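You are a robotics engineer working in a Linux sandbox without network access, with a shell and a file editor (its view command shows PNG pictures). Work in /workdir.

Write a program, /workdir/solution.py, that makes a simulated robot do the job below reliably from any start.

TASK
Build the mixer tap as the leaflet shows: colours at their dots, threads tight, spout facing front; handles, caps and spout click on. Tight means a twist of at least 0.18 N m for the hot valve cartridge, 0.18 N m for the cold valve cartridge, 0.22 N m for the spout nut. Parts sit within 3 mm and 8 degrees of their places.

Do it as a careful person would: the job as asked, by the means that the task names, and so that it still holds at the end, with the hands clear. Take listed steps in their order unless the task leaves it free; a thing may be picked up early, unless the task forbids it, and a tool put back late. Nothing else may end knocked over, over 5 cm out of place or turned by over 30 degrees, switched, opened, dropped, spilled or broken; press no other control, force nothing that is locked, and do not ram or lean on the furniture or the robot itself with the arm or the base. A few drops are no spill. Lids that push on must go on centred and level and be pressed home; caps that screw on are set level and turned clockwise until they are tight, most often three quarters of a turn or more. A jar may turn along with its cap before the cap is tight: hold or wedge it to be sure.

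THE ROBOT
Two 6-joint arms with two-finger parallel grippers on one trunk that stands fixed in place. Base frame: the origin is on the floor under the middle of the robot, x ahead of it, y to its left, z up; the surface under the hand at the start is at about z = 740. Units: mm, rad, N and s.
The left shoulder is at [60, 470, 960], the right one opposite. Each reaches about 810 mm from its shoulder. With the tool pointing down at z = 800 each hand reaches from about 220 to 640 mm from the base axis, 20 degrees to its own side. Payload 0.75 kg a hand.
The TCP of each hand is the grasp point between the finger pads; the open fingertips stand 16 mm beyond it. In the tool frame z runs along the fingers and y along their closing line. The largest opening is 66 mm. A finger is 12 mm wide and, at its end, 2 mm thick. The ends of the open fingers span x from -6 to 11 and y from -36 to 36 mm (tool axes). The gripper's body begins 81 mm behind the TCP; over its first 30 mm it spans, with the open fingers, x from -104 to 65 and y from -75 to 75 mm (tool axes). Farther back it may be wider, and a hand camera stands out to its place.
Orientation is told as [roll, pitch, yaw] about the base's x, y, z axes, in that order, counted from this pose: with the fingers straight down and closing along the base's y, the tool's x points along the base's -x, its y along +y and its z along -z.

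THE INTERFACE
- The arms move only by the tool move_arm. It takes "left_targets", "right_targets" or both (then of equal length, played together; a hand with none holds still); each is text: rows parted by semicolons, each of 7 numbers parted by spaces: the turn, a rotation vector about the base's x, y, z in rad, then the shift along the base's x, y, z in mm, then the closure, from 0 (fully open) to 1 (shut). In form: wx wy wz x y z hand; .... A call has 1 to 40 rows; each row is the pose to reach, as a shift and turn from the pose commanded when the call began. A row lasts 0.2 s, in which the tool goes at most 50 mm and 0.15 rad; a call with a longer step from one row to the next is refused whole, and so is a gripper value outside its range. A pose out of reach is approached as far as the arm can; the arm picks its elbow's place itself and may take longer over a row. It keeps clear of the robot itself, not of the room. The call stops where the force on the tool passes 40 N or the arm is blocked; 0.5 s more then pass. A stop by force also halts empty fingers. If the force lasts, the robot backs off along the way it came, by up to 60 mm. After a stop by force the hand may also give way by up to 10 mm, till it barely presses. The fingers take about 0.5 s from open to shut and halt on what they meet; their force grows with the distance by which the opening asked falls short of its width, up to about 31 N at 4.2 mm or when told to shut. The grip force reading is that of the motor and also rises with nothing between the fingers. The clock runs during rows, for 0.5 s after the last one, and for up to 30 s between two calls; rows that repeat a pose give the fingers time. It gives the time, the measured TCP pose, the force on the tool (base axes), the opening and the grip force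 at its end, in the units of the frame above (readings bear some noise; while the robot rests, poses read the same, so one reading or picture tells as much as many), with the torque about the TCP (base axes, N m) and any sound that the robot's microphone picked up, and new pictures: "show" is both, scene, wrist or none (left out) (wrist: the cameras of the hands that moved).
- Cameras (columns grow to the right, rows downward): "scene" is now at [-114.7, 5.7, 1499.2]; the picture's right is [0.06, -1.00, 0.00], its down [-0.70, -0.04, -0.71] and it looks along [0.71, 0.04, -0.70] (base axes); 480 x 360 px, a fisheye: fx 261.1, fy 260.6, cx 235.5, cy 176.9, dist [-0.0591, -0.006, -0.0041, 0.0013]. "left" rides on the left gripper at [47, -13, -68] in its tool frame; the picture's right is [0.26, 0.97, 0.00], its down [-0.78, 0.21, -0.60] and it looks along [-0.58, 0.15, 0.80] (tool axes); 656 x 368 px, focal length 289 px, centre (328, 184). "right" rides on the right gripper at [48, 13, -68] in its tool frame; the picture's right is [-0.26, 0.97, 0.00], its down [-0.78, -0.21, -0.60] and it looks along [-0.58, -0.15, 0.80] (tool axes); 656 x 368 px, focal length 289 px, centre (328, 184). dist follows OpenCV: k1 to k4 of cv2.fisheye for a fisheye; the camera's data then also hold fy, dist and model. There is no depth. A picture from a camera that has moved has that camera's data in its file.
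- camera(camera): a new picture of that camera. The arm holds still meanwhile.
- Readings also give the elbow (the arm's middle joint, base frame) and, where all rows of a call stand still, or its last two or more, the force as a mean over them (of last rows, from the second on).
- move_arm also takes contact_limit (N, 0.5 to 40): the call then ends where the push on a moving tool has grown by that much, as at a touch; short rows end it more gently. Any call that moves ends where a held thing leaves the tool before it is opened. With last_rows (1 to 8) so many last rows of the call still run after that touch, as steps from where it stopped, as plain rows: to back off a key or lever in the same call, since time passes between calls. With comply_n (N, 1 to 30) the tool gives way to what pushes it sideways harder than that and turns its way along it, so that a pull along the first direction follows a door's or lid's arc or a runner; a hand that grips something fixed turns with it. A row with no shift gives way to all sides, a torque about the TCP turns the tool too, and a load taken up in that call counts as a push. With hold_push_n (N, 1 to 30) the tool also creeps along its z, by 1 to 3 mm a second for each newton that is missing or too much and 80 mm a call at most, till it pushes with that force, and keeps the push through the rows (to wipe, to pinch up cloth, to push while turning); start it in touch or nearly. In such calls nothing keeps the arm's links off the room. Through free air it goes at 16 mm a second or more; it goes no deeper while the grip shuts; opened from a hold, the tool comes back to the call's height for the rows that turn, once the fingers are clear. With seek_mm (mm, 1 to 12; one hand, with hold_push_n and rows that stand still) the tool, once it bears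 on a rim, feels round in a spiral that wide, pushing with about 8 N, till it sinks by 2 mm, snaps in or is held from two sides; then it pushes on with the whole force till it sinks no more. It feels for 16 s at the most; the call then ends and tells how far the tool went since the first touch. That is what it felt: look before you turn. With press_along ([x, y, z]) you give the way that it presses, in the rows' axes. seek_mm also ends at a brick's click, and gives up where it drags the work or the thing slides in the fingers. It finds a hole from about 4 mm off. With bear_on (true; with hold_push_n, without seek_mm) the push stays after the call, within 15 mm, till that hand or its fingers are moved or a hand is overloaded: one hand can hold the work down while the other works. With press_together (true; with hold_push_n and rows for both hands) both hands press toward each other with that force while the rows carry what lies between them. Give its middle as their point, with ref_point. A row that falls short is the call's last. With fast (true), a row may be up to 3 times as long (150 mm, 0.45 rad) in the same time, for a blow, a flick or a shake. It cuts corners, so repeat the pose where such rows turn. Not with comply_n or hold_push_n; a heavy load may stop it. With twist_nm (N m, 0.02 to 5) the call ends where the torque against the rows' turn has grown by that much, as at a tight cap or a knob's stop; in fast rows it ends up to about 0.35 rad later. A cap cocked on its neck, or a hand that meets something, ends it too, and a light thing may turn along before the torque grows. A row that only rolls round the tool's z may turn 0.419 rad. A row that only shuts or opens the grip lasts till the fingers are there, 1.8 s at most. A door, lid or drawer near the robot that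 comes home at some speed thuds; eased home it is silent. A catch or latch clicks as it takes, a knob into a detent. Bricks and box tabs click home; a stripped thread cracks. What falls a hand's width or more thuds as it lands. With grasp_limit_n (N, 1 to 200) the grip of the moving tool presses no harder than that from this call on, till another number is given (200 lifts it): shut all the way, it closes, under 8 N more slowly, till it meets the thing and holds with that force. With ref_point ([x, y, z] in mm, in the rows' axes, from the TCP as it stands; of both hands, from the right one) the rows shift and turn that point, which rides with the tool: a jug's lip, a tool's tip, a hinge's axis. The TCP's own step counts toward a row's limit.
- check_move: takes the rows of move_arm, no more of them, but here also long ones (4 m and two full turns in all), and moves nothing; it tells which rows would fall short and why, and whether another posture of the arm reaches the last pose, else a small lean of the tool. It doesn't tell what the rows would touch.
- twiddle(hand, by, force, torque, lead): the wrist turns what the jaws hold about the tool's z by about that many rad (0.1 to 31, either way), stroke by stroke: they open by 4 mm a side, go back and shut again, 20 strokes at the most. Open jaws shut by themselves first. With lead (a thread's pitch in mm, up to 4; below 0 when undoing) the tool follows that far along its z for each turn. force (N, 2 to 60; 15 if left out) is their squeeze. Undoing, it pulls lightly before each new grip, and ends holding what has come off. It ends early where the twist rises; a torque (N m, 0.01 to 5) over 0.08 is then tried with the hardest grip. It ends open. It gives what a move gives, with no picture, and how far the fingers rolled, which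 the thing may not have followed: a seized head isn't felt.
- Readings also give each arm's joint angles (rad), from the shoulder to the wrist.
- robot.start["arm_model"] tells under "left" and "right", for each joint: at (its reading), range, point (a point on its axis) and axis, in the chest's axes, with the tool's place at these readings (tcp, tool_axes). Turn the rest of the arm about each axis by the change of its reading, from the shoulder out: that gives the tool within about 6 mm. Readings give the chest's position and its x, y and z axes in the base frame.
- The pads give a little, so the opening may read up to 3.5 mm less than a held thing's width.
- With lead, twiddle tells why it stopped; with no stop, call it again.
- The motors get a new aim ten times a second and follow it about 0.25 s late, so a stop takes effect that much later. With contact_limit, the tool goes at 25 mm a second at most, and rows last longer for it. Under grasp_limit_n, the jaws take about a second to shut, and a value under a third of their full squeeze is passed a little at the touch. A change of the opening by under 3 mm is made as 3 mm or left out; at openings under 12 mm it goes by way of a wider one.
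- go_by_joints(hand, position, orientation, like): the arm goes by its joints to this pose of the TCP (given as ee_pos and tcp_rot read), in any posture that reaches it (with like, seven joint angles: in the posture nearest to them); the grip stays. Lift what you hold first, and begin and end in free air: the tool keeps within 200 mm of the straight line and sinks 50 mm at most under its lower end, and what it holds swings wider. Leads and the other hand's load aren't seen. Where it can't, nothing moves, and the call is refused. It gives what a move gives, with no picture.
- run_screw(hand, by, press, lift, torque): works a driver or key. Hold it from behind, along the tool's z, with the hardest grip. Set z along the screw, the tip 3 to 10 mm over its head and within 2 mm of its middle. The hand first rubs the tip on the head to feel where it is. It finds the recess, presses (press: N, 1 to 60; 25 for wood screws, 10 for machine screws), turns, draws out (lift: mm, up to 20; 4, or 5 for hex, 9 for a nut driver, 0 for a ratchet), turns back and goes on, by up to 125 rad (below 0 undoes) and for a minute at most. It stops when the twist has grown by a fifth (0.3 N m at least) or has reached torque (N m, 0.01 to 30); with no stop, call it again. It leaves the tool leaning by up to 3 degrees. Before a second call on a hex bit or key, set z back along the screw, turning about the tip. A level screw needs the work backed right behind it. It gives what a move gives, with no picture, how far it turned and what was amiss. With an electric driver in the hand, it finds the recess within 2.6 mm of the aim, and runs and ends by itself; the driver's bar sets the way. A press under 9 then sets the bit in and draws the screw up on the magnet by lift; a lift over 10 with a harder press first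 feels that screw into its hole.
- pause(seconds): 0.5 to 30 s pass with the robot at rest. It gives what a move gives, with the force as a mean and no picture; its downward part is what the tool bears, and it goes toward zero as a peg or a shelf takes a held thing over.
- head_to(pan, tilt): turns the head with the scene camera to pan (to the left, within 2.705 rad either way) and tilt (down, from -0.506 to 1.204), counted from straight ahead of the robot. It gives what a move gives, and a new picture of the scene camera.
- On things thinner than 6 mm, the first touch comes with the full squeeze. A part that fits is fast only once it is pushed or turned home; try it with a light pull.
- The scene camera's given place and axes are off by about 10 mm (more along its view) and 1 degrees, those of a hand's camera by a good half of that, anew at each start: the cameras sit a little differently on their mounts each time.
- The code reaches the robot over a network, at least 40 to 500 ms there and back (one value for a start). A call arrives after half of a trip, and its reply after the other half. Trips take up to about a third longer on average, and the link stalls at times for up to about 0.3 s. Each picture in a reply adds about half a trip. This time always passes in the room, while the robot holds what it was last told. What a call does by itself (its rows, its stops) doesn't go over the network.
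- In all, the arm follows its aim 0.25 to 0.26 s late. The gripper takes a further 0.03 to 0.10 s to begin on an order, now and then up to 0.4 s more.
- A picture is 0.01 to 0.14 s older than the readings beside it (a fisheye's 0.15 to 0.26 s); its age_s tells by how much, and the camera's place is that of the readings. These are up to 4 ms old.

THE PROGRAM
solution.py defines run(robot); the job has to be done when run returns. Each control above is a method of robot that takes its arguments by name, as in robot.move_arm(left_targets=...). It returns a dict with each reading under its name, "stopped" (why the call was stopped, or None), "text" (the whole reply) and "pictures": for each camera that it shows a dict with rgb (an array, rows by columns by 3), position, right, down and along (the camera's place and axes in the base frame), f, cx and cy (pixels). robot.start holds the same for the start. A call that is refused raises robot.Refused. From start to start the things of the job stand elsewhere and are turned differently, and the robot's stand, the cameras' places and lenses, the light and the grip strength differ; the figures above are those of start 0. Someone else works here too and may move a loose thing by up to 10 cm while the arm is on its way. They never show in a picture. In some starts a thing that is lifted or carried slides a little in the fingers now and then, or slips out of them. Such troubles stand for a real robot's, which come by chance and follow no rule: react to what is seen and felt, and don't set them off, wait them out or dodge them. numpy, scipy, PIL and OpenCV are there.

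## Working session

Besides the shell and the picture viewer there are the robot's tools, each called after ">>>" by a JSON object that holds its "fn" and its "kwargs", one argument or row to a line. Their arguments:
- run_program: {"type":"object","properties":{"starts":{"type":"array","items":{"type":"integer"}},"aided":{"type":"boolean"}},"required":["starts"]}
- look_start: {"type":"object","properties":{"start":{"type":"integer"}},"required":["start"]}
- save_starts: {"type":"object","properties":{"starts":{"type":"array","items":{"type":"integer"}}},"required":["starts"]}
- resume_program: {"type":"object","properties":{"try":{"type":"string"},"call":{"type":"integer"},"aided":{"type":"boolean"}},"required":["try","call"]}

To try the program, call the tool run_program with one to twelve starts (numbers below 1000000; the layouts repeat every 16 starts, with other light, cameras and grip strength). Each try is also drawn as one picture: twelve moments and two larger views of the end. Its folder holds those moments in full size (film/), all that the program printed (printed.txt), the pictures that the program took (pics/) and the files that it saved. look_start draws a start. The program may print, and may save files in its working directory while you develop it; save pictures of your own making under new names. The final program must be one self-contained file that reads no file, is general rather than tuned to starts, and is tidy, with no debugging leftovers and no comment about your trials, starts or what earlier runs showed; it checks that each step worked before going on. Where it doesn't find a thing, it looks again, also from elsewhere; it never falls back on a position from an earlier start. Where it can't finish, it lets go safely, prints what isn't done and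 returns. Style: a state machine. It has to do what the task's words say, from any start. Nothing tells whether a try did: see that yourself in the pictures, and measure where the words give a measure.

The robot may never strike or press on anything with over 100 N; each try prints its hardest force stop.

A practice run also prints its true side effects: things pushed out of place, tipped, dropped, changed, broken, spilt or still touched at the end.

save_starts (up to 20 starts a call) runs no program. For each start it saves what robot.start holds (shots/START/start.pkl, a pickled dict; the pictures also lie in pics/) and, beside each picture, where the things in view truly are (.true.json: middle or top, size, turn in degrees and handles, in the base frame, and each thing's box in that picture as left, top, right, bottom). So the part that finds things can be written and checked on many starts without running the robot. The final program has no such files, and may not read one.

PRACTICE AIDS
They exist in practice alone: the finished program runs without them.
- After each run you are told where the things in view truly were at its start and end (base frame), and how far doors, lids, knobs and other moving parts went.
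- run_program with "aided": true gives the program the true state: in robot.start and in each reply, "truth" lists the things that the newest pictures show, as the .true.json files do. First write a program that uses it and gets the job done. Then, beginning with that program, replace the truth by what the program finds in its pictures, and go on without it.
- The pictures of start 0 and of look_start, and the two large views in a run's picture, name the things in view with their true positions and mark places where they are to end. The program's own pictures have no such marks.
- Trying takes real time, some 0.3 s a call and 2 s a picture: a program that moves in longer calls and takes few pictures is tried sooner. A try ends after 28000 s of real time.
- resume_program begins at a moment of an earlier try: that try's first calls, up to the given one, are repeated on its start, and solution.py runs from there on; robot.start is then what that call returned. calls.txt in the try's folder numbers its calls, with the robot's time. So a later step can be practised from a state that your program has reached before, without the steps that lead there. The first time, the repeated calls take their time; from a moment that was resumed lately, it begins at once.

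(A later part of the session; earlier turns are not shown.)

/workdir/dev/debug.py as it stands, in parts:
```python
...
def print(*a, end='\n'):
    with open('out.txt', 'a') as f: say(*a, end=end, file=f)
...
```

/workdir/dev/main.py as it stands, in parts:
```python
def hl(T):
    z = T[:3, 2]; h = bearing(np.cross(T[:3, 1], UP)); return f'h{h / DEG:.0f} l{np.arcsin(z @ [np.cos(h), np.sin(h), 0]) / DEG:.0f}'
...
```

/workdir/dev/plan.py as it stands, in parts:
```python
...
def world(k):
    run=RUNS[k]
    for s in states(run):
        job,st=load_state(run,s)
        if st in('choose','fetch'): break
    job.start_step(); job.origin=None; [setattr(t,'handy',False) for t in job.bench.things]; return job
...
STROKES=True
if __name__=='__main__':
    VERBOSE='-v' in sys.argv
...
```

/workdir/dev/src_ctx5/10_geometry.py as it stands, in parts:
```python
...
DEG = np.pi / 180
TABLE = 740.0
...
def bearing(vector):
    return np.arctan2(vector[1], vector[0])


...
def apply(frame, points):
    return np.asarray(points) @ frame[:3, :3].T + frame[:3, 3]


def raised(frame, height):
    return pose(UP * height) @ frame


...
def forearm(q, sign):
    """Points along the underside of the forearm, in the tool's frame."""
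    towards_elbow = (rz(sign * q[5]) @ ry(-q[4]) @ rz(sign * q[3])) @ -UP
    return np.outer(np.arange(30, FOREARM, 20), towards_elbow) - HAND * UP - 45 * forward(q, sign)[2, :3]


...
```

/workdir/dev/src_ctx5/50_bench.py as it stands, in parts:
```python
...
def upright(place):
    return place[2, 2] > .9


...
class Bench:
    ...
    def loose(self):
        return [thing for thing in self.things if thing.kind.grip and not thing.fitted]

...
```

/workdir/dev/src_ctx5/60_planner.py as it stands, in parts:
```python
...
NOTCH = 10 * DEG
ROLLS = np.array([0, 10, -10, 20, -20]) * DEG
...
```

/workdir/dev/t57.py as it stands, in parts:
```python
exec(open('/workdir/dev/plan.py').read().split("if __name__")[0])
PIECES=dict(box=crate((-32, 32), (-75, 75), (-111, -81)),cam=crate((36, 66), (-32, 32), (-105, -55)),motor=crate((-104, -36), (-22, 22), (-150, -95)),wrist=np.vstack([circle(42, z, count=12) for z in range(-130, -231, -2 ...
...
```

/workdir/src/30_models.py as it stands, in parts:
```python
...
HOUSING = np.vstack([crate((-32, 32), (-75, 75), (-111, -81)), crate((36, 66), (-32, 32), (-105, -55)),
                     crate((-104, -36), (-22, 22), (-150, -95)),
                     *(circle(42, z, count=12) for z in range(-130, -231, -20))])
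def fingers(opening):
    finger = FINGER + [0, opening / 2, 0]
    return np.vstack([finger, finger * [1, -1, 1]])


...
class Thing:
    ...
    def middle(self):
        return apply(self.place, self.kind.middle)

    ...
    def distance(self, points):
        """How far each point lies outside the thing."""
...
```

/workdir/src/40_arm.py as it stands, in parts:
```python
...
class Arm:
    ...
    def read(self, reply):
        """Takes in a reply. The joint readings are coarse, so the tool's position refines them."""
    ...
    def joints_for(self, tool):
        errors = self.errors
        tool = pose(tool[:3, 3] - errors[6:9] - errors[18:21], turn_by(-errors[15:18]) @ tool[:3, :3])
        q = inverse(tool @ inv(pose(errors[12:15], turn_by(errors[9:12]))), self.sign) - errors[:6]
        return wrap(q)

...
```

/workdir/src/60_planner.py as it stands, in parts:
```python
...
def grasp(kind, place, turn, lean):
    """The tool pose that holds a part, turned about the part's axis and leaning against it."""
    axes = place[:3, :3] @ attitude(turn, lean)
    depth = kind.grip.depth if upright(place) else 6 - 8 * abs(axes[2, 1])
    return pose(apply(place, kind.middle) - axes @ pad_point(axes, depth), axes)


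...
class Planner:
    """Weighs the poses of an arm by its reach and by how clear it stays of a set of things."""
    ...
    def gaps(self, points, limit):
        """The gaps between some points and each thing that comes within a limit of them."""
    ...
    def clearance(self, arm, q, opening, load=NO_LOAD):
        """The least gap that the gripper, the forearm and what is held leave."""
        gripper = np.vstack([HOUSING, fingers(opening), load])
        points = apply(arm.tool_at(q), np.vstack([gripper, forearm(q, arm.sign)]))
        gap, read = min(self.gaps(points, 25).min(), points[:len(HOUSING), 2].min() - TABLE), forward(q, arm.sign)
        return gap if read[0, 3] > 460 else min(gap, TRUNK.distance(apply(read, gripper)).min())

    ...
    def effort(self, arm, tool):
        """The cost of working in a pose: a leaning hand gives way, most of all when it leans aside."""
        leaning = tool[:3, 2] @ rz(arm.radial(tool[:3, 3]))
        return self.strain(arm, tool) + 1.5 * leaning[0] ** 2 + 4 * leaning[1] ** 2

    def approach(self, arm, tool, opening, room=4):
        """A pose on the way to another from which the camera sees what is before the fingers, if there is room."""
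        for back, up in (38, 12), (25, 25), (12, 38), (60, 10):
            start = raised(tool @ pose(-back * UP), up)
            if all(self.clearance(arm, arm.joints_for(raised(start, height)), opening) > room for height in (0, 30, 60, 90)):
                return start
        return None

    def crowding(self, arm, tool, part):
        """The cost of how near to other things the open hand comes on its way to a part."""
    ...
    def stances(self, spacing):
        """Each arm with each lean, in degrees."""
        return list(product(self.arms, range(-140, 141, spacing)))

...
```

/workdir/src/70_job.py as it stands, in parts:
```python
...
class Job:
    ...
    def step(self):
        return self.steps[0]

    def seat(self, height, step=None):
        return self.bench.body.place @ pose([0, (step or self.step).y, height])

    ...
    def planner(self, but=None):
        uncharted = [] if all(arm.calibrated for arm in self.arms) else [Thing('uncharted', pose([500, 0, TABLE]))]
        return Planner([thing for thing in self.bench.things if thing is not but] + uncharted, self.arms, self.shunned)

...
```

```bash
cd /workdir; cat src/20_vision.py; cat dev/core.py dev/debug.py dev/main.py
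```

```text
# ---------------------------------------------------------------- fitting outlines to pictures

TABLE_RGB = np.array([110.0, 128.0, 105.0])

# For each kind of surface, a mix of red, green and blue in which it outshines its surroundings.
LOOKS = {
    'dark': (-.33, -.34, -.33), 'light': (.4, 0, .4), 'white': (.1, .3, .4), 'grey': (-.1, -.3, -.4),
    'steel': (1.1, -1.4, .9), 'deck': (1.0, -1.1, .8), 'brass': (.6, .1, -.75), 'wood': (1.0, -.6, -.4),
    'red': (.8, -.6, -.1), 'blue': (-.5, -.3, .9), 'not red': (-.8, .6, .1), 'not blue': (.5, .3, -.9),
    'hole': (-.5, 0, -.5), 'chrome': (1.1, -1.4, .9), 'dot': (.4, 0, .4),
}
EITHER_WAY = ('chrome', 'dot')
TINT = np.array([.8, -1.4, .6])

# A convex piece of a model. Later pieces hide earlier ones, and one of no weight only hides.
# The edges of a piece that is in doubt may run from light to dark either way.
Shape = namedtuple('Shape', 'points look weight doubt', defaults=(1.0, False))
Outline = namedtuple('Outline', 'points pixels normals looks weights doubts')
Match = namedtuple('Match', 'twist information share count')


class View:
    """A pinhole camera's picture, with its colours balanced."""

    def __init__(self, rgb, focal, centre):
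        self.rgb, self.focal, self.centre = np.float32(rgb), focal, np.array(centre)
        self.height, self.width = self.rgb.shape[:2]
        self.hidden = np.zeros((self.height, self.width), bool)
        self.smooth = cv2.GaussianBlur(self.rgb, (0, 0), .7)

    def project(self, points):
        return points[..., :2] / np.maximum(points[..., 2:], 1.0) * self.focal + self.centre

    def shows(self, point):
        column, row = self.project(point).astype(int)
        return 0 < column < self.width and 0 < row < self.height and not self.hidden[row, column]

    def ray(self, pixel):
        direction = np.r_[(pixel - self.centre) / self.focal, 1.0]
        return direction / norm(direction)

    def on_level(self, pixels, camera, z):
        """Where the rays through these pixels meet a level plane."""
        eye = inv(camera)
        rays = np.insert((pixels - self.centre) / self.focal, 2, 1, axis=-1) @ eye[:3, :3].T
        return eye[:3, 3] + rays * (z - eye[2, 3]) / np.minimum(rays[..., 2:], -1e-3)

    def hull(self, points):
        """The indices and pixels of the corners of a convex piece's silhouette."""
        ahead = np.flatnonzero(points[:, 2] > 8)
        if len(ahead) < 3:
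            return [], []
        pixels = self.project(points[ahead])
        corners = cv2.convexHull(pixels.astype(np.float32), returnPoints=False).ravel()
        return ahead[corners], pixels[corners]

    def cover(self, shapes, frame, margin=0):
        mask = np.zeros((self.height, self.width), np.uint8)
        for shape in shapes:
            corners, pixels = self.hull(apply(frame, shape.points))
            if len(corners) > 2:
                paint(mask, pixels, 1)
        return morph(mask, cv2.MORPH_DILATE, 2 * margin + 1)


def camera_of(picture):
    """Takes the base frame to the axes of the camera that took the picture."""
    axes = Rotation.from_matrix(np.c_[picture['right'], picture['down'], picture['along']]).as_matrix()
    return inv(pose(picture['position'], axes))


def plan_view(picture, scale=3.0):
    """The head camera's fisheye picture redrawn as by a camera that looks straight down, and that camera."""
    grid = np.dstack([*np.mgrid[930:150:-scale, 700:-700:-scale]])
    seen = apply(camera_of(picture), np.dstack([grid, np.full(grid.shape[:2], TABLE)]))
    off_axis = norm(seen[..., :2], axis=-1, keepdims=True) + 1e-9
    angle = np.arctan2(off_axis, seen[..., 2:])
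    angle *= np.polyval([*picture['dist'][::-1], 1], angle ** 2)
    pixels = seen[..., :2] / off_axis * angle * [picture['f'], picture['fy']] + [picture['cx'], picture['cy']] - .5
    rgb, (x, y, z) = sample(picture['rgb'], pixels), picture['position']
    middle = (np.abs(grid - [500, 0]) < [200, 400]).all(2)
    view = View(rgb * table_gain(rgb[middle]), (z - TABLE) / scale, (grid[0, 0] - [x, y])[::-1] / scale)
    return view, inv(pose([x, y, z], np.array([[0, -1, 0], [-1, 0, 0], [0, 0, -1]])))


def hues(rgb):
    """Masks of the colours that things have, in a picture whose table has its usual colour."""
    red, green, blue = cv2.GaussianBlur(rgb, (0, 0), 1.0).transpose(2, 0, 1) + 4
    light = (red + green + blue) / TABLE_RGB.sum()
    masks = {'red': (red > 1.65 * green) & (blue > .6 * green), 'blue': (blue > 1.25 * green) & (blue > 1.5 * red)}
    masks['wood'] = (red > 1.12 * green) & (blue < .8 * green) & ~masks['red']
    masks['pale'] = (red + blue > 1.84 * green) & (light > .55) & ~(masks['red'] | masks['blue'] | masks['wood'])
    masks['dark'] = (light < .42) & ~(masks['red'] | masks['blue'])
    masks['green'] = (green > 1.08 * red) & (green > 1.1 * blue) & (light > .5)
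    return masks


def blobs(mask, least):
    """The connected patches of a mask with at least so many pixels, the largest first."""
    _, labels, stats, _ = cv2.connectedComponentsWithStats(mask.astype(np.uint8))
    areas = stats[:, cv2.CC_STAT_AREA]
    return [labels == label for label in np.argsort(-areas) if label and areas[label] >= least]


def pixels_of(mask):
    return np.argwhere(mask)[:, ::-1]


def morph(mask, operation, size):
    disc = cv2.getStructuringElement(cv2.MORPH_ELLIPSE, (size, size))
    return cv2.morphologyEx(mask.astype(np.uint8), operation, disc) > 0


def paint(image, pixels, value):
    cv2.fillConvexPoly(image, np.round(pixels * 8).astype(np.int32), value, cv2.LINE_8, 3)


def sample(image, pixels):
    rows = pixels.reshape(len(pixels), -1, 2).astype(np.float32)
    values = cv2.remap(image, rows, None, cv2.INTER_LINEAR, borderMode=cv2.BORDER_REPLICATE)
    return values.reshape(pixels.shape[:-1] + image.shape[2:])


def table_gain(pixels):
    """The gains that give the table its usual colour, from pixels that mostly show it."""
    return TABLE_RGB / np.median(pixels.reshape(-1, 3), 0).clip(10)


def outline(view, shapes, frame, hidden):
    """Points along the visible edges of the shapes; frame takes them to the camera's axes."""
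    labels = np.full((view.height, view.width), 255, np.uint8)
    found = []
    for label, shape in enumerate(shapes):
        seen = apply(frame, shape.points)
        corners, pixels = view.hull(seen)
        if len(corners) < 3:
            continue
        paint(labels, pixels, label)
        if not shape.weight:
            continue
        sides = np.roll(pixels, -1, 0) - pixels
        lengths = norm(sides, axis=1) + 1e-9
        ends = np.r_[0, np.cumsum(lengths)]
        gap = min(4.0, ends[-1] / 12)
        stations = np.arange(gap / 2, ends[-1], gap)
        side = np.searchsorted(ends, stations, 'right') - 1
        part = (stations - ends[side]) / lengths[side]
        spots = pixels[side] + sides[side] * part[:, None]
        inside = ((spots > 4) & (spots < [view.width - 5, view.height - 5])).all(1)
        side, part = side[inside], part[inside, None]
        first, second = corners[side], np.roll(corners, -1)[side]
        part = part * seen[first, 2:] / (part * seen[first, 2:] + (1 - part) * seen[second, 2:])
        found.append((np.full(len(side), label), shape.points[first] * (1 - part) + shape.points[second] * part,
                      spots[inside], sides[side, ::-1] * [1, -1] / lengths[side, None]))
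    if not found:
        return None
    label, points, pixels, normals = (np.concatenate(column) for column in zip(*found))

    def beside(image, distance):
        column, row = np.round(pixels + distance * normals).astype(int).T
        return image[row, column]

    looks = np.array([shape.look for shape in shapes] + [''] * (256 - len(shapes)))
    inner, outer = beside(labels, -1.5), beside(labels, 2)
    keep = (inner <= label) | (inner == 255) | (looks[inner] == looks[label])
    keep &= ((outer < label) | (outer == 255)) & (looks[outer] != looks[label]) & ~beside(hidden, 0)
    if not keep.any():
        return None
    weights, doubts = np.array([(shape.weight, shape.doubt) for shape in shapes])[label[keep]].T
    return Outline(points[keep], pixels[keep], normals[keep], looks[label[keep]], weights, doubts > 0)


def find_edges(view, edge, reach):
    """How far along its normal each outline point finds an edge, and how sharp that is."""
    offsets = np.arange(-reach - 1.5, reach + 1.6, .5)
    across = np.array([-1.0, 0, 1])[:, None] * (edge.normals[:, ::-1] * [-1, 1])[:, None, None]
    pixels = edge.pixels[:, None, None] + offsets[:, None, None] * edge.normals[:, None, None] + across
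    profiles = sample(view.smooth, pixels).mean(2)
    change, offsets = (profiles[:, :-4] - profiles[:, 4:]) / 2, offsets[2:-2]
    fall = np.einsum('nok,nk->no', change, np.array([LOOKS[look] for look in edge.looks]))
    either = edge.doubts | np.isin(edge.looks, EITHER_WAY)
    fall[either] = np.hypot(change[either].mean(2), change[either] @ TINT)
    peaks = np.zeros_like(fall)
    peaks[:, 1:-1] = fall[:, 1:-1] * ((fall[:, 1:-1] >= fall[:, :-2]) & (fall[:, 1:-1] > fall[:, 2:]))
    appeal = np.minimum(peaks, 12 + peaks / 4) * np.exp(-.5 * (offsets / (reach + .5)) ** 2)
    rows, best = np.arange(len(fall)), appeal.argmax(1).clip(1, len(offsets) - 2)
    before, top, after = fall[rows, best - 1], fall[rows, best], fall[rows, best + 1]
    fine = ((before - after) / np.minimum(before - 2 * top + after, -1e-6)).clip(-2, 2)
    return offsets[best] + fine / 4, peaks[rows, best]


def fit(view, shapes, frame, pivot, covariance, reaches=(6, 4, 3, 2, 2), twist=np.zeros(6)):
    """The twist about the pivot that lays the shapes' edges on those in the picture."""
    prior = inv(covariance)
    for reach in reaches:
        edge = outline(view, shapes, frame @ displacement(twist, pivot), view.hidden)
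        if edge is None:
            return Match(twist, prior, 0.0, 0)
        offsets, sharpness = find_edges(view, edge, reach)
        targets = edge.pixels + offsets[:, None] * edge.normals
        trust = edge.weights * np.clip((sharpness - 2) / 5, 0, 1)
        for slack in .4, .32, .25:
            points = apply(displacement(twist, pivot), edge.points)
            seen = apply(frame, points)
            misses = ((targets - view.project(seen)) * edge.normals).sum(1)
            outward = -(edge.normals * seen[:, :2]).sum(1) / seen[:, 2]
            pull = (np.c_[edge.normals, outward] * view.focal / seen[:, 2:]) @ frame[:3, :3]
            jacobian = np.c_[np.cross(points - pivot - twist[3:], pull), pull]
            weighted = jacobian.T * trust / (1 + (misses / (slack * reach)) ** 2) ** 2 / .8 ** 2
            information = weighted @ jacobian + prior
            step = np.linalg.solve(information, weighted @ misses - prior @ twist)
            twist = np.r_[turn_of(turn_by(step[:3]) @ turn_by(twist[:3])), twist[3:] + step[3:]]
    good = (np.abs(misses) < 1.2) & (sharpness > 3)
    return Match(twist, information, np.average(good, weights=edge.weights), edge.weights[good].sum())


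def uncertainty(match, frame, pivot, size):
    """The covariance of a thing's match. One picture tells little of its distance, or of a small thing's tilt."""
    ray = pivot - inv(frame)[:3, 3]
    ray = np.r_[0, 0, 0, ray / norm(ray)]
    return inv(match.information) + np.outer(ray, ray) + spread(min(1.5, 50 / size), .1)


def guesses(view, shapes, frame, pivot, reach, turns):
    """Twists that slide, turn and scale the outline onto the picture's edges, the best first."""
    edge = outline(view, shapes, frame, np.zeros_like(view.hidden))
    if edge is None:
        return []
    edge = Outline(*(column[::1 + len(column) // 220] for column in edge))
    middle = apply(frame, pivot)
    steps = np.arange(-(reach // 2) * 2, reach + 1, 2)
    fields = {}
    for look in set(edge.looks):
        channel = cv2.GaussianBlur(view.rgb @ np.float32(LOOKS[look]), (0, 0), 1.6)
        field = np.dstack([cv2.Sobel(channel, -1, 1, 0), cv2.Sobel(channel, -1, 0, 1)]) / -8
        field[view.hidden] = field[[0, -1]] = field[:, [0, -1]] = 0
        fields[look] = field / (norm(field, axis=2, keepdims=True) + 3)
    trials = []
    for turn in turns:
        spin = rz(turn)[:2, :2]
        normals = edge.normals @ spin.T
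        for scale in .95, 1.0, 1.05:
            pixels = view.project(middle) + scale * (edge.pixels - view.project(middle)) @ spin.T
            columns = (np.round(pixels[:, :1]).astype(int) + steps).clip(0, view.width - 1)
            rows = (np.round(pixels[:, 1:]).astype(int) + steps).clip(0, view.height - 1)
            score = 0
            for look, field in fields.items():
                chosen = edge.looks == look
                near = field[rows[chosen, :, None], columns[chosen, None, :]]
                agreement = np.maximum(np.einsum('nrck,nk->nrc', near, normals[chosen]), 0)
                score = score + np.tensordot(edge.weights[chosen], agreement ** 3, 1)
            row, column = np.unravel_index(score.argmax(), score.shape)
            trials.append((score.max(), turn, scale, steps[column], steps[row]))
    twists, taken = [], []
    for _, turn, scale, *slide in sorted(trials, reverse=True):
        if all(norm(np.subtract(slide, other)) > 5 for other in taken):
            taken.append(slide)
            shift = view.ray(view.project(middle) + slide) * norm(middle) / scale - middle
            twists.append(np.r_[middle / norm(middle) * turn @ frame[:3, :3], shift @ frame[:3, :3]])
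    return twists


def locate(view, shapes, frame, pivot, covariance, reach=0, turns=(0,), spins=(), enough=.85):
    """Like fit, but unless enough of the outline matches, it also searches that many pixels around and tries some spins."""
    def merit(match):
        return match.count * match.share * np.exp(-match.twist @ np.linalg.solve(covariance, match.twist) / 60)

    matches = [fit(view, shapes, frame, pivot, covariance)]
    if reach and (matches[0].share < enough or matches[0].count < 25):
        matches += [fit(view, shapes, frame, pivot, covariance, twist=guess)
                    for guess in guesses(view, shapes, frame, pivot, reach, turns)[:2]]
        matches += [fit(view, shapes, frame, pivot, covariance, (14, 10, 8, 6, 4, 3, 2, 2), spin)
                    for spin in [np.zeros(6), *spins]]
    best = max(matches, key=merit)
    if best.share > enough:
        return best
    return max([best, *(fit(view, shapes, frame, pivot, covariance, twist=best.twist + spin) for spin in spins)], key=merit)


import glob,pickle,sys,os,json
exec(''.join(open(f).read() for f in sorted(glob.glob('/workdir/src/[0-9]*.py'))))
exec(open('/workdir/dev/debug.py').read()); locate=_locate;Bench.discover=_discover; print=say
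from scipy.spatial import cKDTree
def sheet(ims,cols=3,s=1.,out='/workdir/pics/m.png'):
    ims=[cv2.resize(np.ascontiguousarray(i),None,fx=s,fy=s,interpolation=cv2.INTER_AREA if s<1 else cv2.INTER_CUBIC) for i in ims]
    h=max(i.shape[0] for i in ims);w=max(i.shape[1] for i in ims);W=np.zeros((h*((len(ims)+cols-1)//cols),w*cols,3),np.uint8)
    for k,i in enumerate(ims): W[k//cols*h:k//cols*h+i.shape[0],k%cols*w:k%cols*w+i.shape[1]]=i if i.ndim==3 else i[...,None]
    cv2.imwrite(out,W[...,::-1])
def crop(view,shapes,cam,centre,half,scale=3,label=''):
    im=overlay(view,shapes,cam,'',scale); p=view.project(apply(cam,centre)); x,y=((np.array([view.width,view.height])-p)*scale).astype(int); H=half*scale
    im=np.pad(im,((H,H),(H,H),(0,0))); x=np.clip(x,0,im.shape[1]-2*H); y=np.clip(y,0,im.shape[0]-2*H); im=np.ascontiguousarray(im[y:y+2*H,x:x+2*H]); cv2.putText(im,label,(3,14),0,.5,(255,255,0),1); return im
def bundle(par,free,views,cams,scene,reaches,cam_sd=(.15,.7),sd={},pivot=None):
    """views: list of View; cams: list of frames; scene(par,i)->shapes"""
    par=dict(par);p0=dict(par);n=len(free);tw=np.zeros((len(views),6));piv=np.array(pivot,float)
    for reach in reaches:
        N=n+6*len(views);Hs=np.zeros((N,N));g=np.zeros(N);stats=[]
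        for i,v in enumerate(views):
            cam=cams[i]@displacement(tw[i],piv);S=scene(par,i);e=outline(v,S,cam,v.hidden)
            if e is None: continue
            off,sh=find_edges(v,e,reach);P=np.vstack([s.points for s in S]);idx=cKDTree(P).query(e.points)[1]
            seen=apply(cam,e.points);pull=(np.c_[e.normals,-(e.normals*seen[:,:2]).sum(1)/seen[:,2]]*v.focal/seen[:,2:])@cam[:3,:3]
            J=np.zeros((len(off),N))
            for k,f in enumerate(free): J[:,k]=((np.vstack([s.points for s in scene({**par,f:par[f]+.01},i)])-P)[idx]*pull).sum(1)/.01
            J[:,n+6*i:n+6*i+6]=np.c_[np.cross(e.points-piv,pull),pull]
            w=e.weights*np.clip((sh-2)/5,0,1)/(1+(off/(.4*reach))**2)**2/.64;Hs+=J.T*w@J;g+=J.T@(w*off);stats.append(np.average((abs(off)<1.2)&(sh>3),weights=e.weights))
        pr=np.r_[[1/sd.get(f,3)**2 for f in free],np.tile(np.r_[[1/(cam_sd[0]*DEG)**2]*3,[1/cam_sd[1]**2]*3],len(views))]
        x=np.r_[[(par[f]-p0[f])*(f in sd) for f in free],tw.ravel()];st=np.linalg.solve(Hs+np.diag(pr),g-pr*x)
        for k,f in enumerate(free): par[f]+=st[k]
        tw+=st[n:].reshape(-1,6)
    C=np.sqrt(np.diag(inv(Hs+np.diag(pr))));print(' '.join(f'{f}={par[f]:.2f}({C[k]:.2f})' for k,f in enumerate(free)));print('share',np.array(stats));
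    return par,[c@displacement(t,piv) for c,t in zip(cams,tw)]
def mkview(rgb,eye=None,width=66):
    v=View(rgb,FOCAL[0],[327.5,183.5])
    if eye is not None: v.hidden=v.cover(finger_shapes(width,60),eye,4)
    return v
FOCAL=[289.]
def states(run): return sorted(int(f[-8:-4]) for f in glob.glob(f'/workdir/runs/{run}/state*.pkl'))
_L={}
def log(run):
    if run not in _L: _L[run]={e['n']:e for e in pickle.load(open(f'/workdir/runs/{run}/log.pkl','rb'))}
    return _L[run]
def view_at(run,n,arm):
    L=log(run); m=max(k for k in L if k<n and 'left_width' in L[k]['d']); arm.read(L[m]['d'])
    class R:
        def camera(s,camera):
            p=dict(L[n]['d']['pictures'][camera]); p['rgb']=cv2.imdecode(p['rgb'],1); return dict(pictures={camera:p})
    arm.robot=R(); return arm.look()
def hl(T):
    z = T[:3, 2]; h = bearing(np.cross(T[:3, 1], UP)); return f'h{h / DEG:.0f} l{np.arcsin(z @ [np.cos(h), np.sin(h), 0]) / DEG:.0f}'
def samples(name,*files):
    S=[s for f in files for s in pickle.load(open(f'/workdir/dev/{f}.pkl','rb')) if name in s['name']]
    for s in S:
        v=s['view']=View(s['rgb'],s['focal'],s['centre']); v.hidden=np.unpackbits(s['hidden']).reshape(v.height,v.width)>0
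    return S
def bundle2(par,S,cams,scene,reaches,sd={},pivot=(0,0,10),fixed=()):
    par=dict(par);p0=dict(par);free=[f for f in par if f not in fixed];n=len(free);tw=np.zeros((len(S),6));piv=np.array(pivot,float)
    SD=dict(see_part=[.2,.2,8,2,2,.4],see_held=[1.5,1.5,8,1,1,1],inspect=[.3,.3,8,.5,.5,.4],measure=[.3,.3,8,.5,.5,.4])
    for reach in reaches:
        N=n+6*len(S);Hs=np.zeros((N,N));g=np.zeros(N);stats=[]
        for i,s in enumerate(S):
            v=s['view'];cam=cams[i]@displacement(tw[i],piv);sh_=scene(par,s,cam);e=outline(v,sh_,cam,v.hidden)
            if e is None: stats.append(0);continue
            off,sh=find_edges(v,e,reach);P=np.vstack([x.points for x in sh_]);idx=cKDTree(P).query(e.points)[1]
            seen=apply(cam,e.points);pull=(np.c_[e.normals,-(e.normals*seen[:,:2]).sum(1)/seen[:,2]]*v.focal/seen[:,2:])@cam[:3,:3]
            J=np.zeros((len(off),N))
            for k,f in enumerate(free): J[:,k]=((np.vstack([x.points for x in scene({**par,f:par[f]+.01},s,cam)])-P)[idx]*pull).sum(1)/.01
            J[:,n+6*i:n+6*i+6]=np.c_[np.cross(e.points-piv,pull),pull]
            w=e.weights*np.clip((sh-2)/5,0,1)/(1+(off/(.4*reach))**2)**2/.64;Hs+=J.T*w@J;g+=J.T@(w*off);stats.append(np.average((abs(off)<1.2)&(sh>3),weights=e.weights))
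        pr=np.r_[[1/sd.get(f,3)**2 for f in free],np.concatenate([1/(np.array(SD[s['ctx']])*[DEG,DEG,DEG,1,1,1])**2 for s in S])]
        x=np.r_[[(par[f]-p0[f])*(f in sd) for f in free],tw.ravel()];st=np.linalg.solve(Hs+np.diag(pr),g-pr*x)
        for k,f in enumerate(free): par[f]+=st[k]
        tw+=st[n:].reshape(-1,6)
    C=np.sqrt(np.diag(inv(Hs+np.diag(pr))));say(' '.join(f'{f}={par[f]:.2f}({C[k]:.2f})' for k,f in enumerate(free)));say('share',np.array(stats));
    return par,[c@displacement(t,piv) for c,t in zip(cams,tw)],tw
def zoom(s,shapes,cam,centre,mm,px=260,label=''):
    v=s['view']; half=int(mm*v.focal/apply(cam,centre)[2]); k=max(2,int(np.ceil(px/2/half)))
    return cv2.resize(crop(v,shapes,cam,centre,half,k,''),(px,px),interpolation=cv2.INTER_AREA)

def fits(name,*runs):
    S=[]
    for run in [os.path.basename(r) for p in runs for r in sorted(glob.glob(f'/workdir/runs/{p}*'))]:
        if not os.path.exists(f'/workdir/runs/{run}/fits.pkl'): continue
        for s in pickle.load(open(f'/workdir/runs/{run}/fits.pkl','rb')):
            if name not in s['name']: continue
            rgb=cv2.imdecode(log(run)[s['n']]['d']['pictures'][s['side']]['rgb'],1); v=s['view']=View(rgb*s['gain'],s['focal'],s['centre'])
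            v.hidden=np.unpackbits(np.frombuffer(zlib.decompress(s['hidden']),np.uint8)).reshape(v.height,v.width)>0; s['run']=run; S.append(s)
        _L.clear()
    return S
# ---- dev layer
import pickle, os, time, sys, base64, zlib
np.set_printoptions(precision=2, suppress=True, linewidth=200)
LOG = []; KEEP = True
say = print; OUT = []
def print(*a, end='\n'):
    with open('out.txt', 'a') as f: say(*a, end=end, file=f)
SHOTS = []; FITS = []
class Spy:
    def __init__(s, robot, n=0):
        s.__dict__.update(r=robot, start=robot.start, n=n, truth={}, Refused=robot.Refused)
    def __getattr__(s, name):
        if name.startswith('__'): raise AttributeError(name)
        def call(**kw):
            d = getattr(s.r, name)(**kw); s.n += 1
            LOG.append(dict(n=s.n, name=name, kw=kw, d={**d, 'text': d['text'][:300] if name != 'camera' else '', 'pictures': {c: {**p, 'rgb': cv2.imencode('.png', p['rgb'])[1] if KEEP else None} for c, p in (d.get('pictures') or {}).items()}}))
            for l in d['text'].split('\n'):
                if l and not l.startswith(('left_', 'right_', 'chest', 'head pan', 'truth', 'clock', 'picture', 'taken', 'left joints', 'right joints', 'stops so far')): print(f'  [{s.n}] ~~', l[:300])
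            if d.get('truth'): s.truth = d['truth']
            return d
        return call
    def __reduce__(s): return (int, (s.n,))
def overlay(view, shapes, frame, label, scale=2):
    im = cv2.resize((255 * (view.rgb.clip(0, 255) / 255) ** .8).astype(np.uint8), None, fx=scale, fy=scale, interpolation=cv2.INTER_CUBIC)
    e = outline(view, shapes, frame, view.hidden) if shapes else None
    if e is not None:
        off, g = find_edges(view, e, 2)
        for p, o, gg in zip(e.pixels, off, g):
            cv2.circle(im, tuple(np.round(((p + .5) * scale - .5) * 8).astype(int).tolist()), 8, (0, 255, 0) if abs(o) < 1.2 and gg > 3 else (255, 0, 255), -1, cv2.LINE_AA, 3)
    im = np.ascontiguousarray(im[::-1, ::-1]); cv2.putText(im, label, (4, 20), 0, .7, (255, 255, 0), 2)
    return im
SPY = [None]
def snap(view, shapes, frame, label):
    n = SPY[0].n if SPY[0] else 0; k = sum(s == n for s in SHOTS); SHOTS.append(n)
    cv2.imwrite(f'o{n:04d}_{k}.jpg', overlay(view, shapes, frame, f'{n} {label}')[..., ::-1], [1, 88])
_locate = locate
QUIET = [0]
def locate(view, shapes, frame, pivot, covariance, *a, **k):
    m = _locate(view, shapes, frame, pivot, covariance, *a, **k)
    if QUIET[0]: return m
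    fr = sys._getframe(1); fr = fr.f_back if fr.f_code.co_name == 'sight' else fr
    if fr.f_code.co_name in ('see_part', 'see_held', 'measure'):
        part = fr.f_locals['part']; arm = fr.f_locals['self'].arm
        FITS.append(dict(n=SPY[0].n, side=arm.side, gain=arm.gain, name=part.name, ctx=fr.f_code.co_name, share=m.share, hidden=zlib.compress(np.packbits(view.hidden).tobytes()), focal=view.focal, centre=view.centre,
                         prior=frame @ part.place, fit=frame @ displacement(m.twist, pivot) @ part.place, frame=frame, width=arm.width))
    txt = f'{m.share:.2f} {m.count:.0f} r{np.round(m.twist[:3] / DEG, 1)} t{np.round(m.twist[3:], 1)}'
    if VERBOSE: print(f'  [{SPY[0].n}] fit', sys._getframe(2 if sys._getframe(1).f_code.co_name == 'sight' else 1).f_code.co_name, txt)
    snap(view, shapes, frame @ displacement(m.twist, pivot), txt)
    return m
_discover = Bench.discover
def discover(self, view, camera, *a, **k):
    QUIET[0] = 1; before = list(self.things); t = time.process_time()
    try: _discover(self, view, camera, *a, **k)
    finally: QUIET[0] = 0
    new = [t for t in self.things if t not in before]
    print(f'  [{SPY[0].n}] found', [(t.name, t.middle.round().tolist()) for t in new], round(time.process_time() - t, 1))
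DISC = []
if 'core' not in __name__: Bench.discover = discover
VERBOSE = True
def dump():
    pickle.dump(LOG, open('log.pkl', 'wb')); pickle.dump(FITS, open('fits.pkl', 'wb'))
def save_state(state):
    pickle.dump(state, open(f'state{SPY[0].n:04d}.pkl', 'wb'))
def truth(name):
    return [(t['centre'], t['yaw'], t['tilt']) for t in SPY[0].truth if name in t['name']]
def register():
    import types
    m = types.ModuleType(__name__); m.__dict__.update(globals()); sys.modules[__name__] = m
class Loader(pickle.Unpickler):
    def find_class(s, m, n):
        return globals()[n] if n in globals() and not m.startswith(('numpy', 'builtins', 'scipy')) else super().find_class(m, n)
def load_state(run, n):
    job, state = Loader(open(f'/workdir/runs/{run}/state{n:04d}.pkl', 'rb')).load()
    return job, state
Kind.__reduce__ = lambda k: (kind_named, ([n for n in KINDS if KINDS[n] is k][0],))
def kind_named(n): return KINDS[n]
def run(robot):
    register(); r = SPY[0] = Spy(robot); t = time.time()
    try: main(r)
    finally: dump(); say('real', round(time.time() - t), 'cpu', round(time.process_time()), 'calls', r.n)
def hl(T):
    z = T[:3, 2]; h = bearing(np.cross(T[:3, 1], UP)); return f'h{h / DEG:.0f} l{np.arcsin(z @ [np.cos(h), np.sin(h), 0]) / DEG:.0f}'
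def clock(): return next((e['d']['clock'] for e in LOG[::-1] if 'clock' in e['d']), 0)
JOB = [None]; STOP = [None]; VERB = [0]
def wrap_state(name):
    f = getattr(Job, name)
    def g(self):
        JOB[0] = self
        if 'rescue' not in self.__dict__ and name in ('choose', 'fetch', 'carry', 'insert', 'screw', 'inspect', 'recover', 'survey'):
            for a in self.arms: a.reply = {k: v for k, v in a.reply.items() if k != 'pictures'}
            if not os.path.exists(f'state{SPY[0].n:04d}.pkl'): save_state((self, name))
        if STOP[0] and STOP[0](self, name): return State.FINISH if name != 'finish' else f(self)
        print(f'[{SPY[0].n}] t={clock():.0f} {name.upper()}', self.steps[0].name if self.steps else '')
        t = time.process_time(); r = f(self)
        if name == 'choose' and self.move and self.move.arm:
            m = self.move; print(f'    plan {m.arm.side} {m.cost:.1f} at {m.thing.middle.round()} pick {hl(m.pick)} put {hl(m.put)} to {m.target[:3, 3].round()} cpu {time.process_time() - t:.1f}')
        if name == 'inspect' and SPY[0].truth: print('    truth', [(t['name'], t['centre'], t['tilt'], t['yaw']) for t in SPY[0].truth if self.move.thing.name.split()[-1] in t['name']])
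        return r
    setattr(Job, name, g)
_measure = Job.measure
def measure(self, part):
    e = _measure(self, part); print('    measured', part.name, e if e is None else (np.round(e[:3] / DEG, 1), np.round(e[3:], 1))); return e
Job.measure = measure
for _s in State:
    if _s != State.END: wrap_state(_s.name.lower())
def wrap_arm(name):
    f = getattr(Arm, name)
    def g(self, *a, **k):
        r = f(self, *a, **k); job = JOB[0]; txt = ''
        if name == 'press': txt = str(self.snapped)
        if name in ('come', 'sink', 'settle'): txt = f'miss {self.miss(a[0], a[1]).round(1)} a{norm(turn_of(self.tool @ inv(a[0]))) / DEG:.1f}'
        if name == 'bear': txt = f'F{a[2]}'
        if job.held and job.move.target[2, 3] > TABLE + 30: P = inv(job.seat(0)) @ self.tool @ job.held.place; txt = (txt if name in ('bear', 'press') else '') + f' foot {P[:3, 3].round(1)} tilt {np.arccos(P[2, 2]) / DEG:.1f}'
        if sys._getframe(1).f_code.co_name == 'screw' and not VERB[0]:
            if name == 'come': print(f'\n  [{SPY[0].n}] stroke z{self.miss(a[0], a[1])[2]:.1f}', end=' ')
            if name == 'bear': m = self.miss(a[0][-1], a[1]); print(f'{self.twist * 100:.0f}' + (f'(xy{norm(m[:2]):.1f})' if norm(m[:2]) > 1.5 else '') + (f'(z{m[2]:.1f})' if abs(m[2]) > 1.2 else ''), end=' ')
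        elif name == 'close': print(f'  [{SPY[0].n}] close w', self.width)
        elif name != 'settle' or sys._getframe(1).f_code.co_name != 'come':
            print(f'  [{SPY[0].n}] {name}', txt, *(('lag', np.round((self.command - self.q) * 1e3).astype(int).tolist(), 'F', self.force.round().astype(int).tolist(), 'w', self.width) if VERB[0] else ()))
        return r
    setattr(Arm, name, g)
for _n in 'come', 'settle', 'sink', 'press', 'bear', 'close': wrap_arm(_n)
def main(r):
    if RESUME:
        job, state = load_state(*RESUME); job.robot = r; r.n = RESUME[1]
        for a in job.arms: a.robot = r
        state = State[state.upper()]
    else: job, state = Job(r), State.BEGIN
    try: job.run(state)
    finally: say('left', [s.name for s in job.steps], 'clock', round(clock()))
```

```bash
cd /workdir; cat > dev/why.py <<'EOF'
exec(open('/workdir/dev/plan.py').read().split("if __name__")[0])
from collections import Counter
k=int(sys.argv[1]); name=sys.argv[2].replace('_',' ')
job=world(k)
print([(t.name,t.middle[:2].round().tolist(), round(bearing(t.place[:3,2])/DEG) if not upright(t.place) else '') for t in job.bench.things])
# advance: fit all the steps before
while job.step.name!=name:
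    p=[t for t in job.bench.loose() if t.name==job.step.name][0]; p.place=job.seat(job.step.home); p.fitted=True; job.steps.pop(0)
part=[t for t in job.bench.loose() if t.name==name][0]
P=job.planner(part)
def why(arm,tool,part):
    opening=part.kind.opening
    bulk = apply(tool, np.vstack([HOUSING, forearm(arm.joints_for(tool), arm.sign)])); tips = apply(tool, fingers(opening))
    wide, narrow = np.r_[P.gaps(bulk, 20), min(bulk[:, 2].min() - TABLE, 20)], P.gaps(tips, 9)
    v=dict(wide=wide.min()-4,narrow=narrow.min()-1.5,pb=part.distance(bulk).min()-3,pt=part.distance(tips).min()-2)
    v['start']=-1 if Planner(P.things+[part]).approach(arm,tool,opening) is None else 5
    for up in 0,25,60: v[f'up{up}']=P.clearance(arm,arm.joints_for(raised(tool,up)),opening)-3
    return {a:round(float(b),1) for a,b in v.items() if b<0}
rows=[]
for arm,lean in P.stances(5):
    place=part.place; period=2*np.pi/part.kind.symmetry
    turns=(np.arange(36)*NOTCH if abs(lean)<=80 else []) if upright(place) else (bearing(-place[2,:3]*np.sign(lean))+ROLLS if abs(lean)>=40 else [])
    for i,turn in enumerate(turns):
        tool=grasp(part.kind,place,turn,lean*DEG); e=P.effort(arm,tool)
        if np.isfinite(e):
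            w=why(arm,tool,part); rows.append((sum(-x for x in w.values()),e+12*tool[2,1]**2+P.crowding(arm,tool,part),arm.side,lean,i,round(e,1),hl(tool),w))
for r in sorted(rows,key=lambda r:r[:2])[:int(sys.argv[3]) if len(sys.argv)>3 else 8]: print(round(r[1],1),*r[2:])
EOF
for a in "1 blue_cartridge" "12 blue_cartridge" "14 blue_cartridge" "15 blue_cartridge" "5 blue_cartridge" "5 gland_ring" "6 red_cap"; do echo "== $a"; python3 dev/why.py $a 6; done
```

```text
== 1 blue_cartridge
[('leaflet', [679.0, -19.0], ''), ('body', [488.0, -146.0], ''), ('block', [550.0, 126.0], ''), ('stand', [576.0, -458.0], ''), ('spout', [574.0, -458.0], ''), ('red handle', [435.0, 256.0], ''), ('red cartridge', [318.0, 184.0], -30), ('red cap', [292.0, -105.0], ''), ('blue cartridge', [269.0, 85.0], 147), ('seal', [343.0, -52.0], ''), ('blue cap', [664.0, -350.0], ''), ('seal', [598.0, -162.0], ''), ('nut', [491.0, -339.0], ''), ('shroud', [367.0, -176.0], ''), ('shroud', [623.0, -238.0], ''), ('blue handle', [597.0, -360.0], ''), ('gland ring', [332.0, -375.0], '')]
0.0 left -90 0 0.0 h-33 l-2 {}
0.0 left -85 0 0.0 h-33 l3 {}
0.0 left -95 0 0.0 h-33 l-7 {}
0.1 left -100 0 0.1 h-33 l-12 {}
0.2 left -105 0 0.2 h-33 l-17 {}
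0.3 left 85 0 0.2 h147 l-3 {}
== 12 blue_cartridge
[('leaflet', [743.0, 4.0], ''), ('body', [509.0, 43.0], ''), ('block', [562.0, 315.0], ''), ('stand', [608.0, -265.0], ''), ('spout', [607.0, -273.0], ''), ('nut', [665.0, -72.0], ''), ('red handle', [402.0, 353.0], ''), ('blue cartridge', [650.0, 320.0], -27), ('red cap', [685.0, 258.0], ''), ('gland ring', [649.0, 62.0], ''), ('red cartridge', [420.0, 165.0], 53), ('seal', [293.0, 242.0], ''), ('blue cap', [440.0, 61.0], ''), ('shroud', [315.0, 145.0], ''), ('blue handle', [376.0, -72.0], ''), ('seal', [289.0, 46.0], ''), ('shroud', [364.0, -264.0], '')]
0.1 left 105 0 0.1 h-27 l15 {}
0.2 left 110 0 0.2 h-27 l20 {}
0.4 left -105 0 0.4 h153 l-15 {}
0.5 left 100 0 0.4 h-27 l10 {}
0.5 left -110 0 0.5 h153 l-20 {}
0.5 left 105 1 0.2 h-27 l15 {}
== 14 blue_cartridge
[('leaflet', [688.0, -91.0], ''), ('body', [479.0, -156.0], ''), ('block', [537.0, 118.0], ''), ('stand', [569.0, -467.0], ''), ('spout', [567.0, -466.0], ''), ('red handle', [341.0, 252.0], ''), ('gland ring', [474.0, 145.0], ''), ('red cartridge', [286.0, 49.0], -135), ('nut', [295.0, -157.0], ''), ('seal', [387.0, -7.0], ''), ('blue cartridge', [567.0, 11.0], -12), ('shroud', [598.0, -70.0], ''), ('red cap', [355.0, -189.0], ''), ('shroud', [567.0, -243.0], ''), ('seal', [558.0, -328.0], ''), ('blue handle', [272.0, -251.0], ''), ('blue cap', [461.0, -398.0], '')]
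3.9 left 130 0 1.9 h-12 l40 {}
4.9 left 135 0 1.8 h-12 l45 {}
inf left -125 0 2.2 h168 l-35 {'up0': -0.4}
inf left -130 0 1.8 h168 l-40 {'up0': -0.5}
inf left 120 2 1.8 h-12 l30 {'up0': -1.1}
inf left 125 2 1.4 h-12 l35 {'up0': -1.2}
== 15 blue_cartridge
[('leaflet', [693.0, -31.0], ''), ('body', [481.0, -5.0], ''), ('block', [538.0, 269.0], ''), ('stand', [574.0, -315.0], ''), ('spout', [572.0, -313.0], ''), ('gland ring', [563.0, -214.0], ''), ('red cap', [587.0, 273.0], ''), ('red cartridge', [297.0, 235.0], 104), ('seal', [368.0, 31.0], ''), ('red handle', [599.0, 193.0], ''), ('shroud', [287.0, 90.0], ''), ('shroud', [381.0, -36.0], ''), ('seal', [292.0, -40.0], ''), ('blue cartridge', [557.0, 28.0], 27), ('blue cap', [630.0, -230.0], ''), ('nut', [576.0, -122.0], ''), ('blue handle', [313.0, -147.0], '')]
inf left -80 8 2.3 h-152 l10 {'narrow': -1.5, 'up0': -3.0}
inf left 95 6 1.2 h28 l5 {'wide': -2.3, 'narrow': -1.0, 'up0': -2.5}
inf left -85 8 1.5 h-152 l5 {'narrow': -3.0, 'up0': -4.5}
inf left -90 6 1.7 h-152 l0 {'wide': -1.5, 'narrow': -3.8, 'up0': -5.3}
inf right -130 1 2.3 h-153 l-40 {'wide': -3.5, 'narrow': -2.8, 'up0': -4.3}
inf left 90 6 1.9 h28 l-0 {'wide': -6.3, 'up0': -5.3}
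== 5 blue_cartridge
[('leaflet', [749.0, -17.0], ''), ('body', [501.0, 96.0], ''), ('block', [561.0, 366.0], ''), ('stand', [590.0, -217.0], ''), ('spout', [588.0, -214.0], ''), ('red cap', [539.0, 506.0], ''), ('red handle', [647.0, 371.0], ''), ('red cartridge', [339.0, 322.0], 147), ('shroud', [376.0, 84.0], ''), ('seal', [299.0, 188.0], ''), ('seal', [306.0, 249.0], ''), ('blue cartridge', [650.0, 148.0], -35), ('blue cap', [634.0, 70.0], ''), ('gland ring', [576.0, 27.0], ''), ('blue handle', [335.0, -156.0], ''), ('nut', [306.0, 67.0], ''), ('shroud', [473.0, -124.0], '')]
0.8 left 120 0 0.7 h-35 l29 {}
1.2 left 120 1 0.7 h-35 l29 {}
1.3 left 125 2 0.9 h-35 l34 {}
1.4 left 125 0 0.9 h-35 l34 {}
1.4 left 120 2 1.0 h-35 l29 {}
1.5 left -120 2 1.1 h145 l-29 {}
== 5 gland_ring
[('leaflet', [749.0, -17.0], ''), ('body', [501.0, 96.0], ''), ('block', [561.0, 366.0], ''), ('stand', [590.0, -217.0], ''), ('spout', [588.0, -214.0], ''), ('red cap', [539.0, 506.0], ''), ('red handle', [647.0, 371.0], ''), ('red cartridge', [339.0, 322.0], 147), ('shroud', [376.0, 84.0], ''), ('seal', [299.0, 188.0], ''), ('seal', [306.0, 249.0], ''), ('blue cartridge', [650.0, 148.0], -35), ('blue cap', [634.0, 70.0], ''), ('gland ring', [576.0, 27.0], ''), ('blue handle', [335.0, -156.0], ''), ('nut', [306.0, 67.0], ''), ('shroud', [473.0, -124.0], '')]
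inf left 25 32 2.0 h-40 l25 {'wide': -5.1, 'narrow': -4.5, 'up0': -6.0, 'up25': -1.0}
inf left 25 31 2.1 h-50 l25 {'wide': -5.1, 'narrow': -5.6, 'up0': -7.1}
inf left -30 17 2.0 h170 l-30 {'wide': -7.2, 'narrow': -4.3, 'up0': -6.2, 'up25': -1.3}
inf left -35 17 1.5 h170 l-35 {'wide': -8.3, 'narrow': -4.5, 'up0': -7.3, 'up25': -0.7}
inf left -25 13 1.8 h130 l-25 {'wide': -3.1, 'narrow': -8.3, 'up0': -9.8, 'up25': -0.1}
inf left -25 12 2.2 h120 l-25 {'wide': -2.8, 'narrow': -8.9, 'up0': -10.4}
== 6 red_cap
[('leaflet', [718.0, -70.0], ''), ('body', [505.0, -20.0], ''), ('block', [570.0, 249.0], ''), ('stand', [588.0, -334.0], ''), ('spout', [584.0, -333.0], ''), ('blue cap', [626.0, -443.0], ''), ('red handle', [689.0, 283.0], ''), ('shroud', [459.0, 262.0], ''), ('seal', [591.0, 143.0], ''), ('red cartridge', [320.0, 83.0], 38), ('blue cartridge', [393.0, 207.0], -104), ('red cap', [606.0, -28.0], ''), ('nut', [663.0, 83.0], ''), ('gland ring', [384.0, 68.0], ''), ('seal', [339.0, -35.0], ''), ('shroud', [493.0, -219.0], ''), ('blue handle', [297.0, -270.0], '')]
inf right -35 24 2.3 h-120 l-35 {'wide': -3.8, 'start': -1.0, 'up0': -2.8, 'up25': -1.3}
inf right 40 6 1.9 h60 l40 {'wide': -7.7, 'start': -1.0, 'up0': -6.7, 'up25': -5.6}
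inf right -40 24 1.9 h-120 l-40 {'wide': -6.6, 'narrow': -0.5, 'start': -1.0, 'up0': -5.6, 'up25': -8.6}
inf right -35 23 1.9 h-130 l-35 {'wide': -9.2, 'start': -1.0, 'up0': -8.2, 'up25': -6.8, 'up60': -6.1}
inf right -40 23 1.9 h-130 l-40 {'wide': -9.9, 'narrow': -4.0, 'start': -1.0, 'up0': -8.9, 'up25': -8.9, 'up60': -3.3}
inf left -45 12 2.3 h120 l-45 {'wide': -12.0, 'narrow': -5.6, 'start': -1.0, 'up0': -11.0, 'up25': -3.1, 'up60': -4.8}
```

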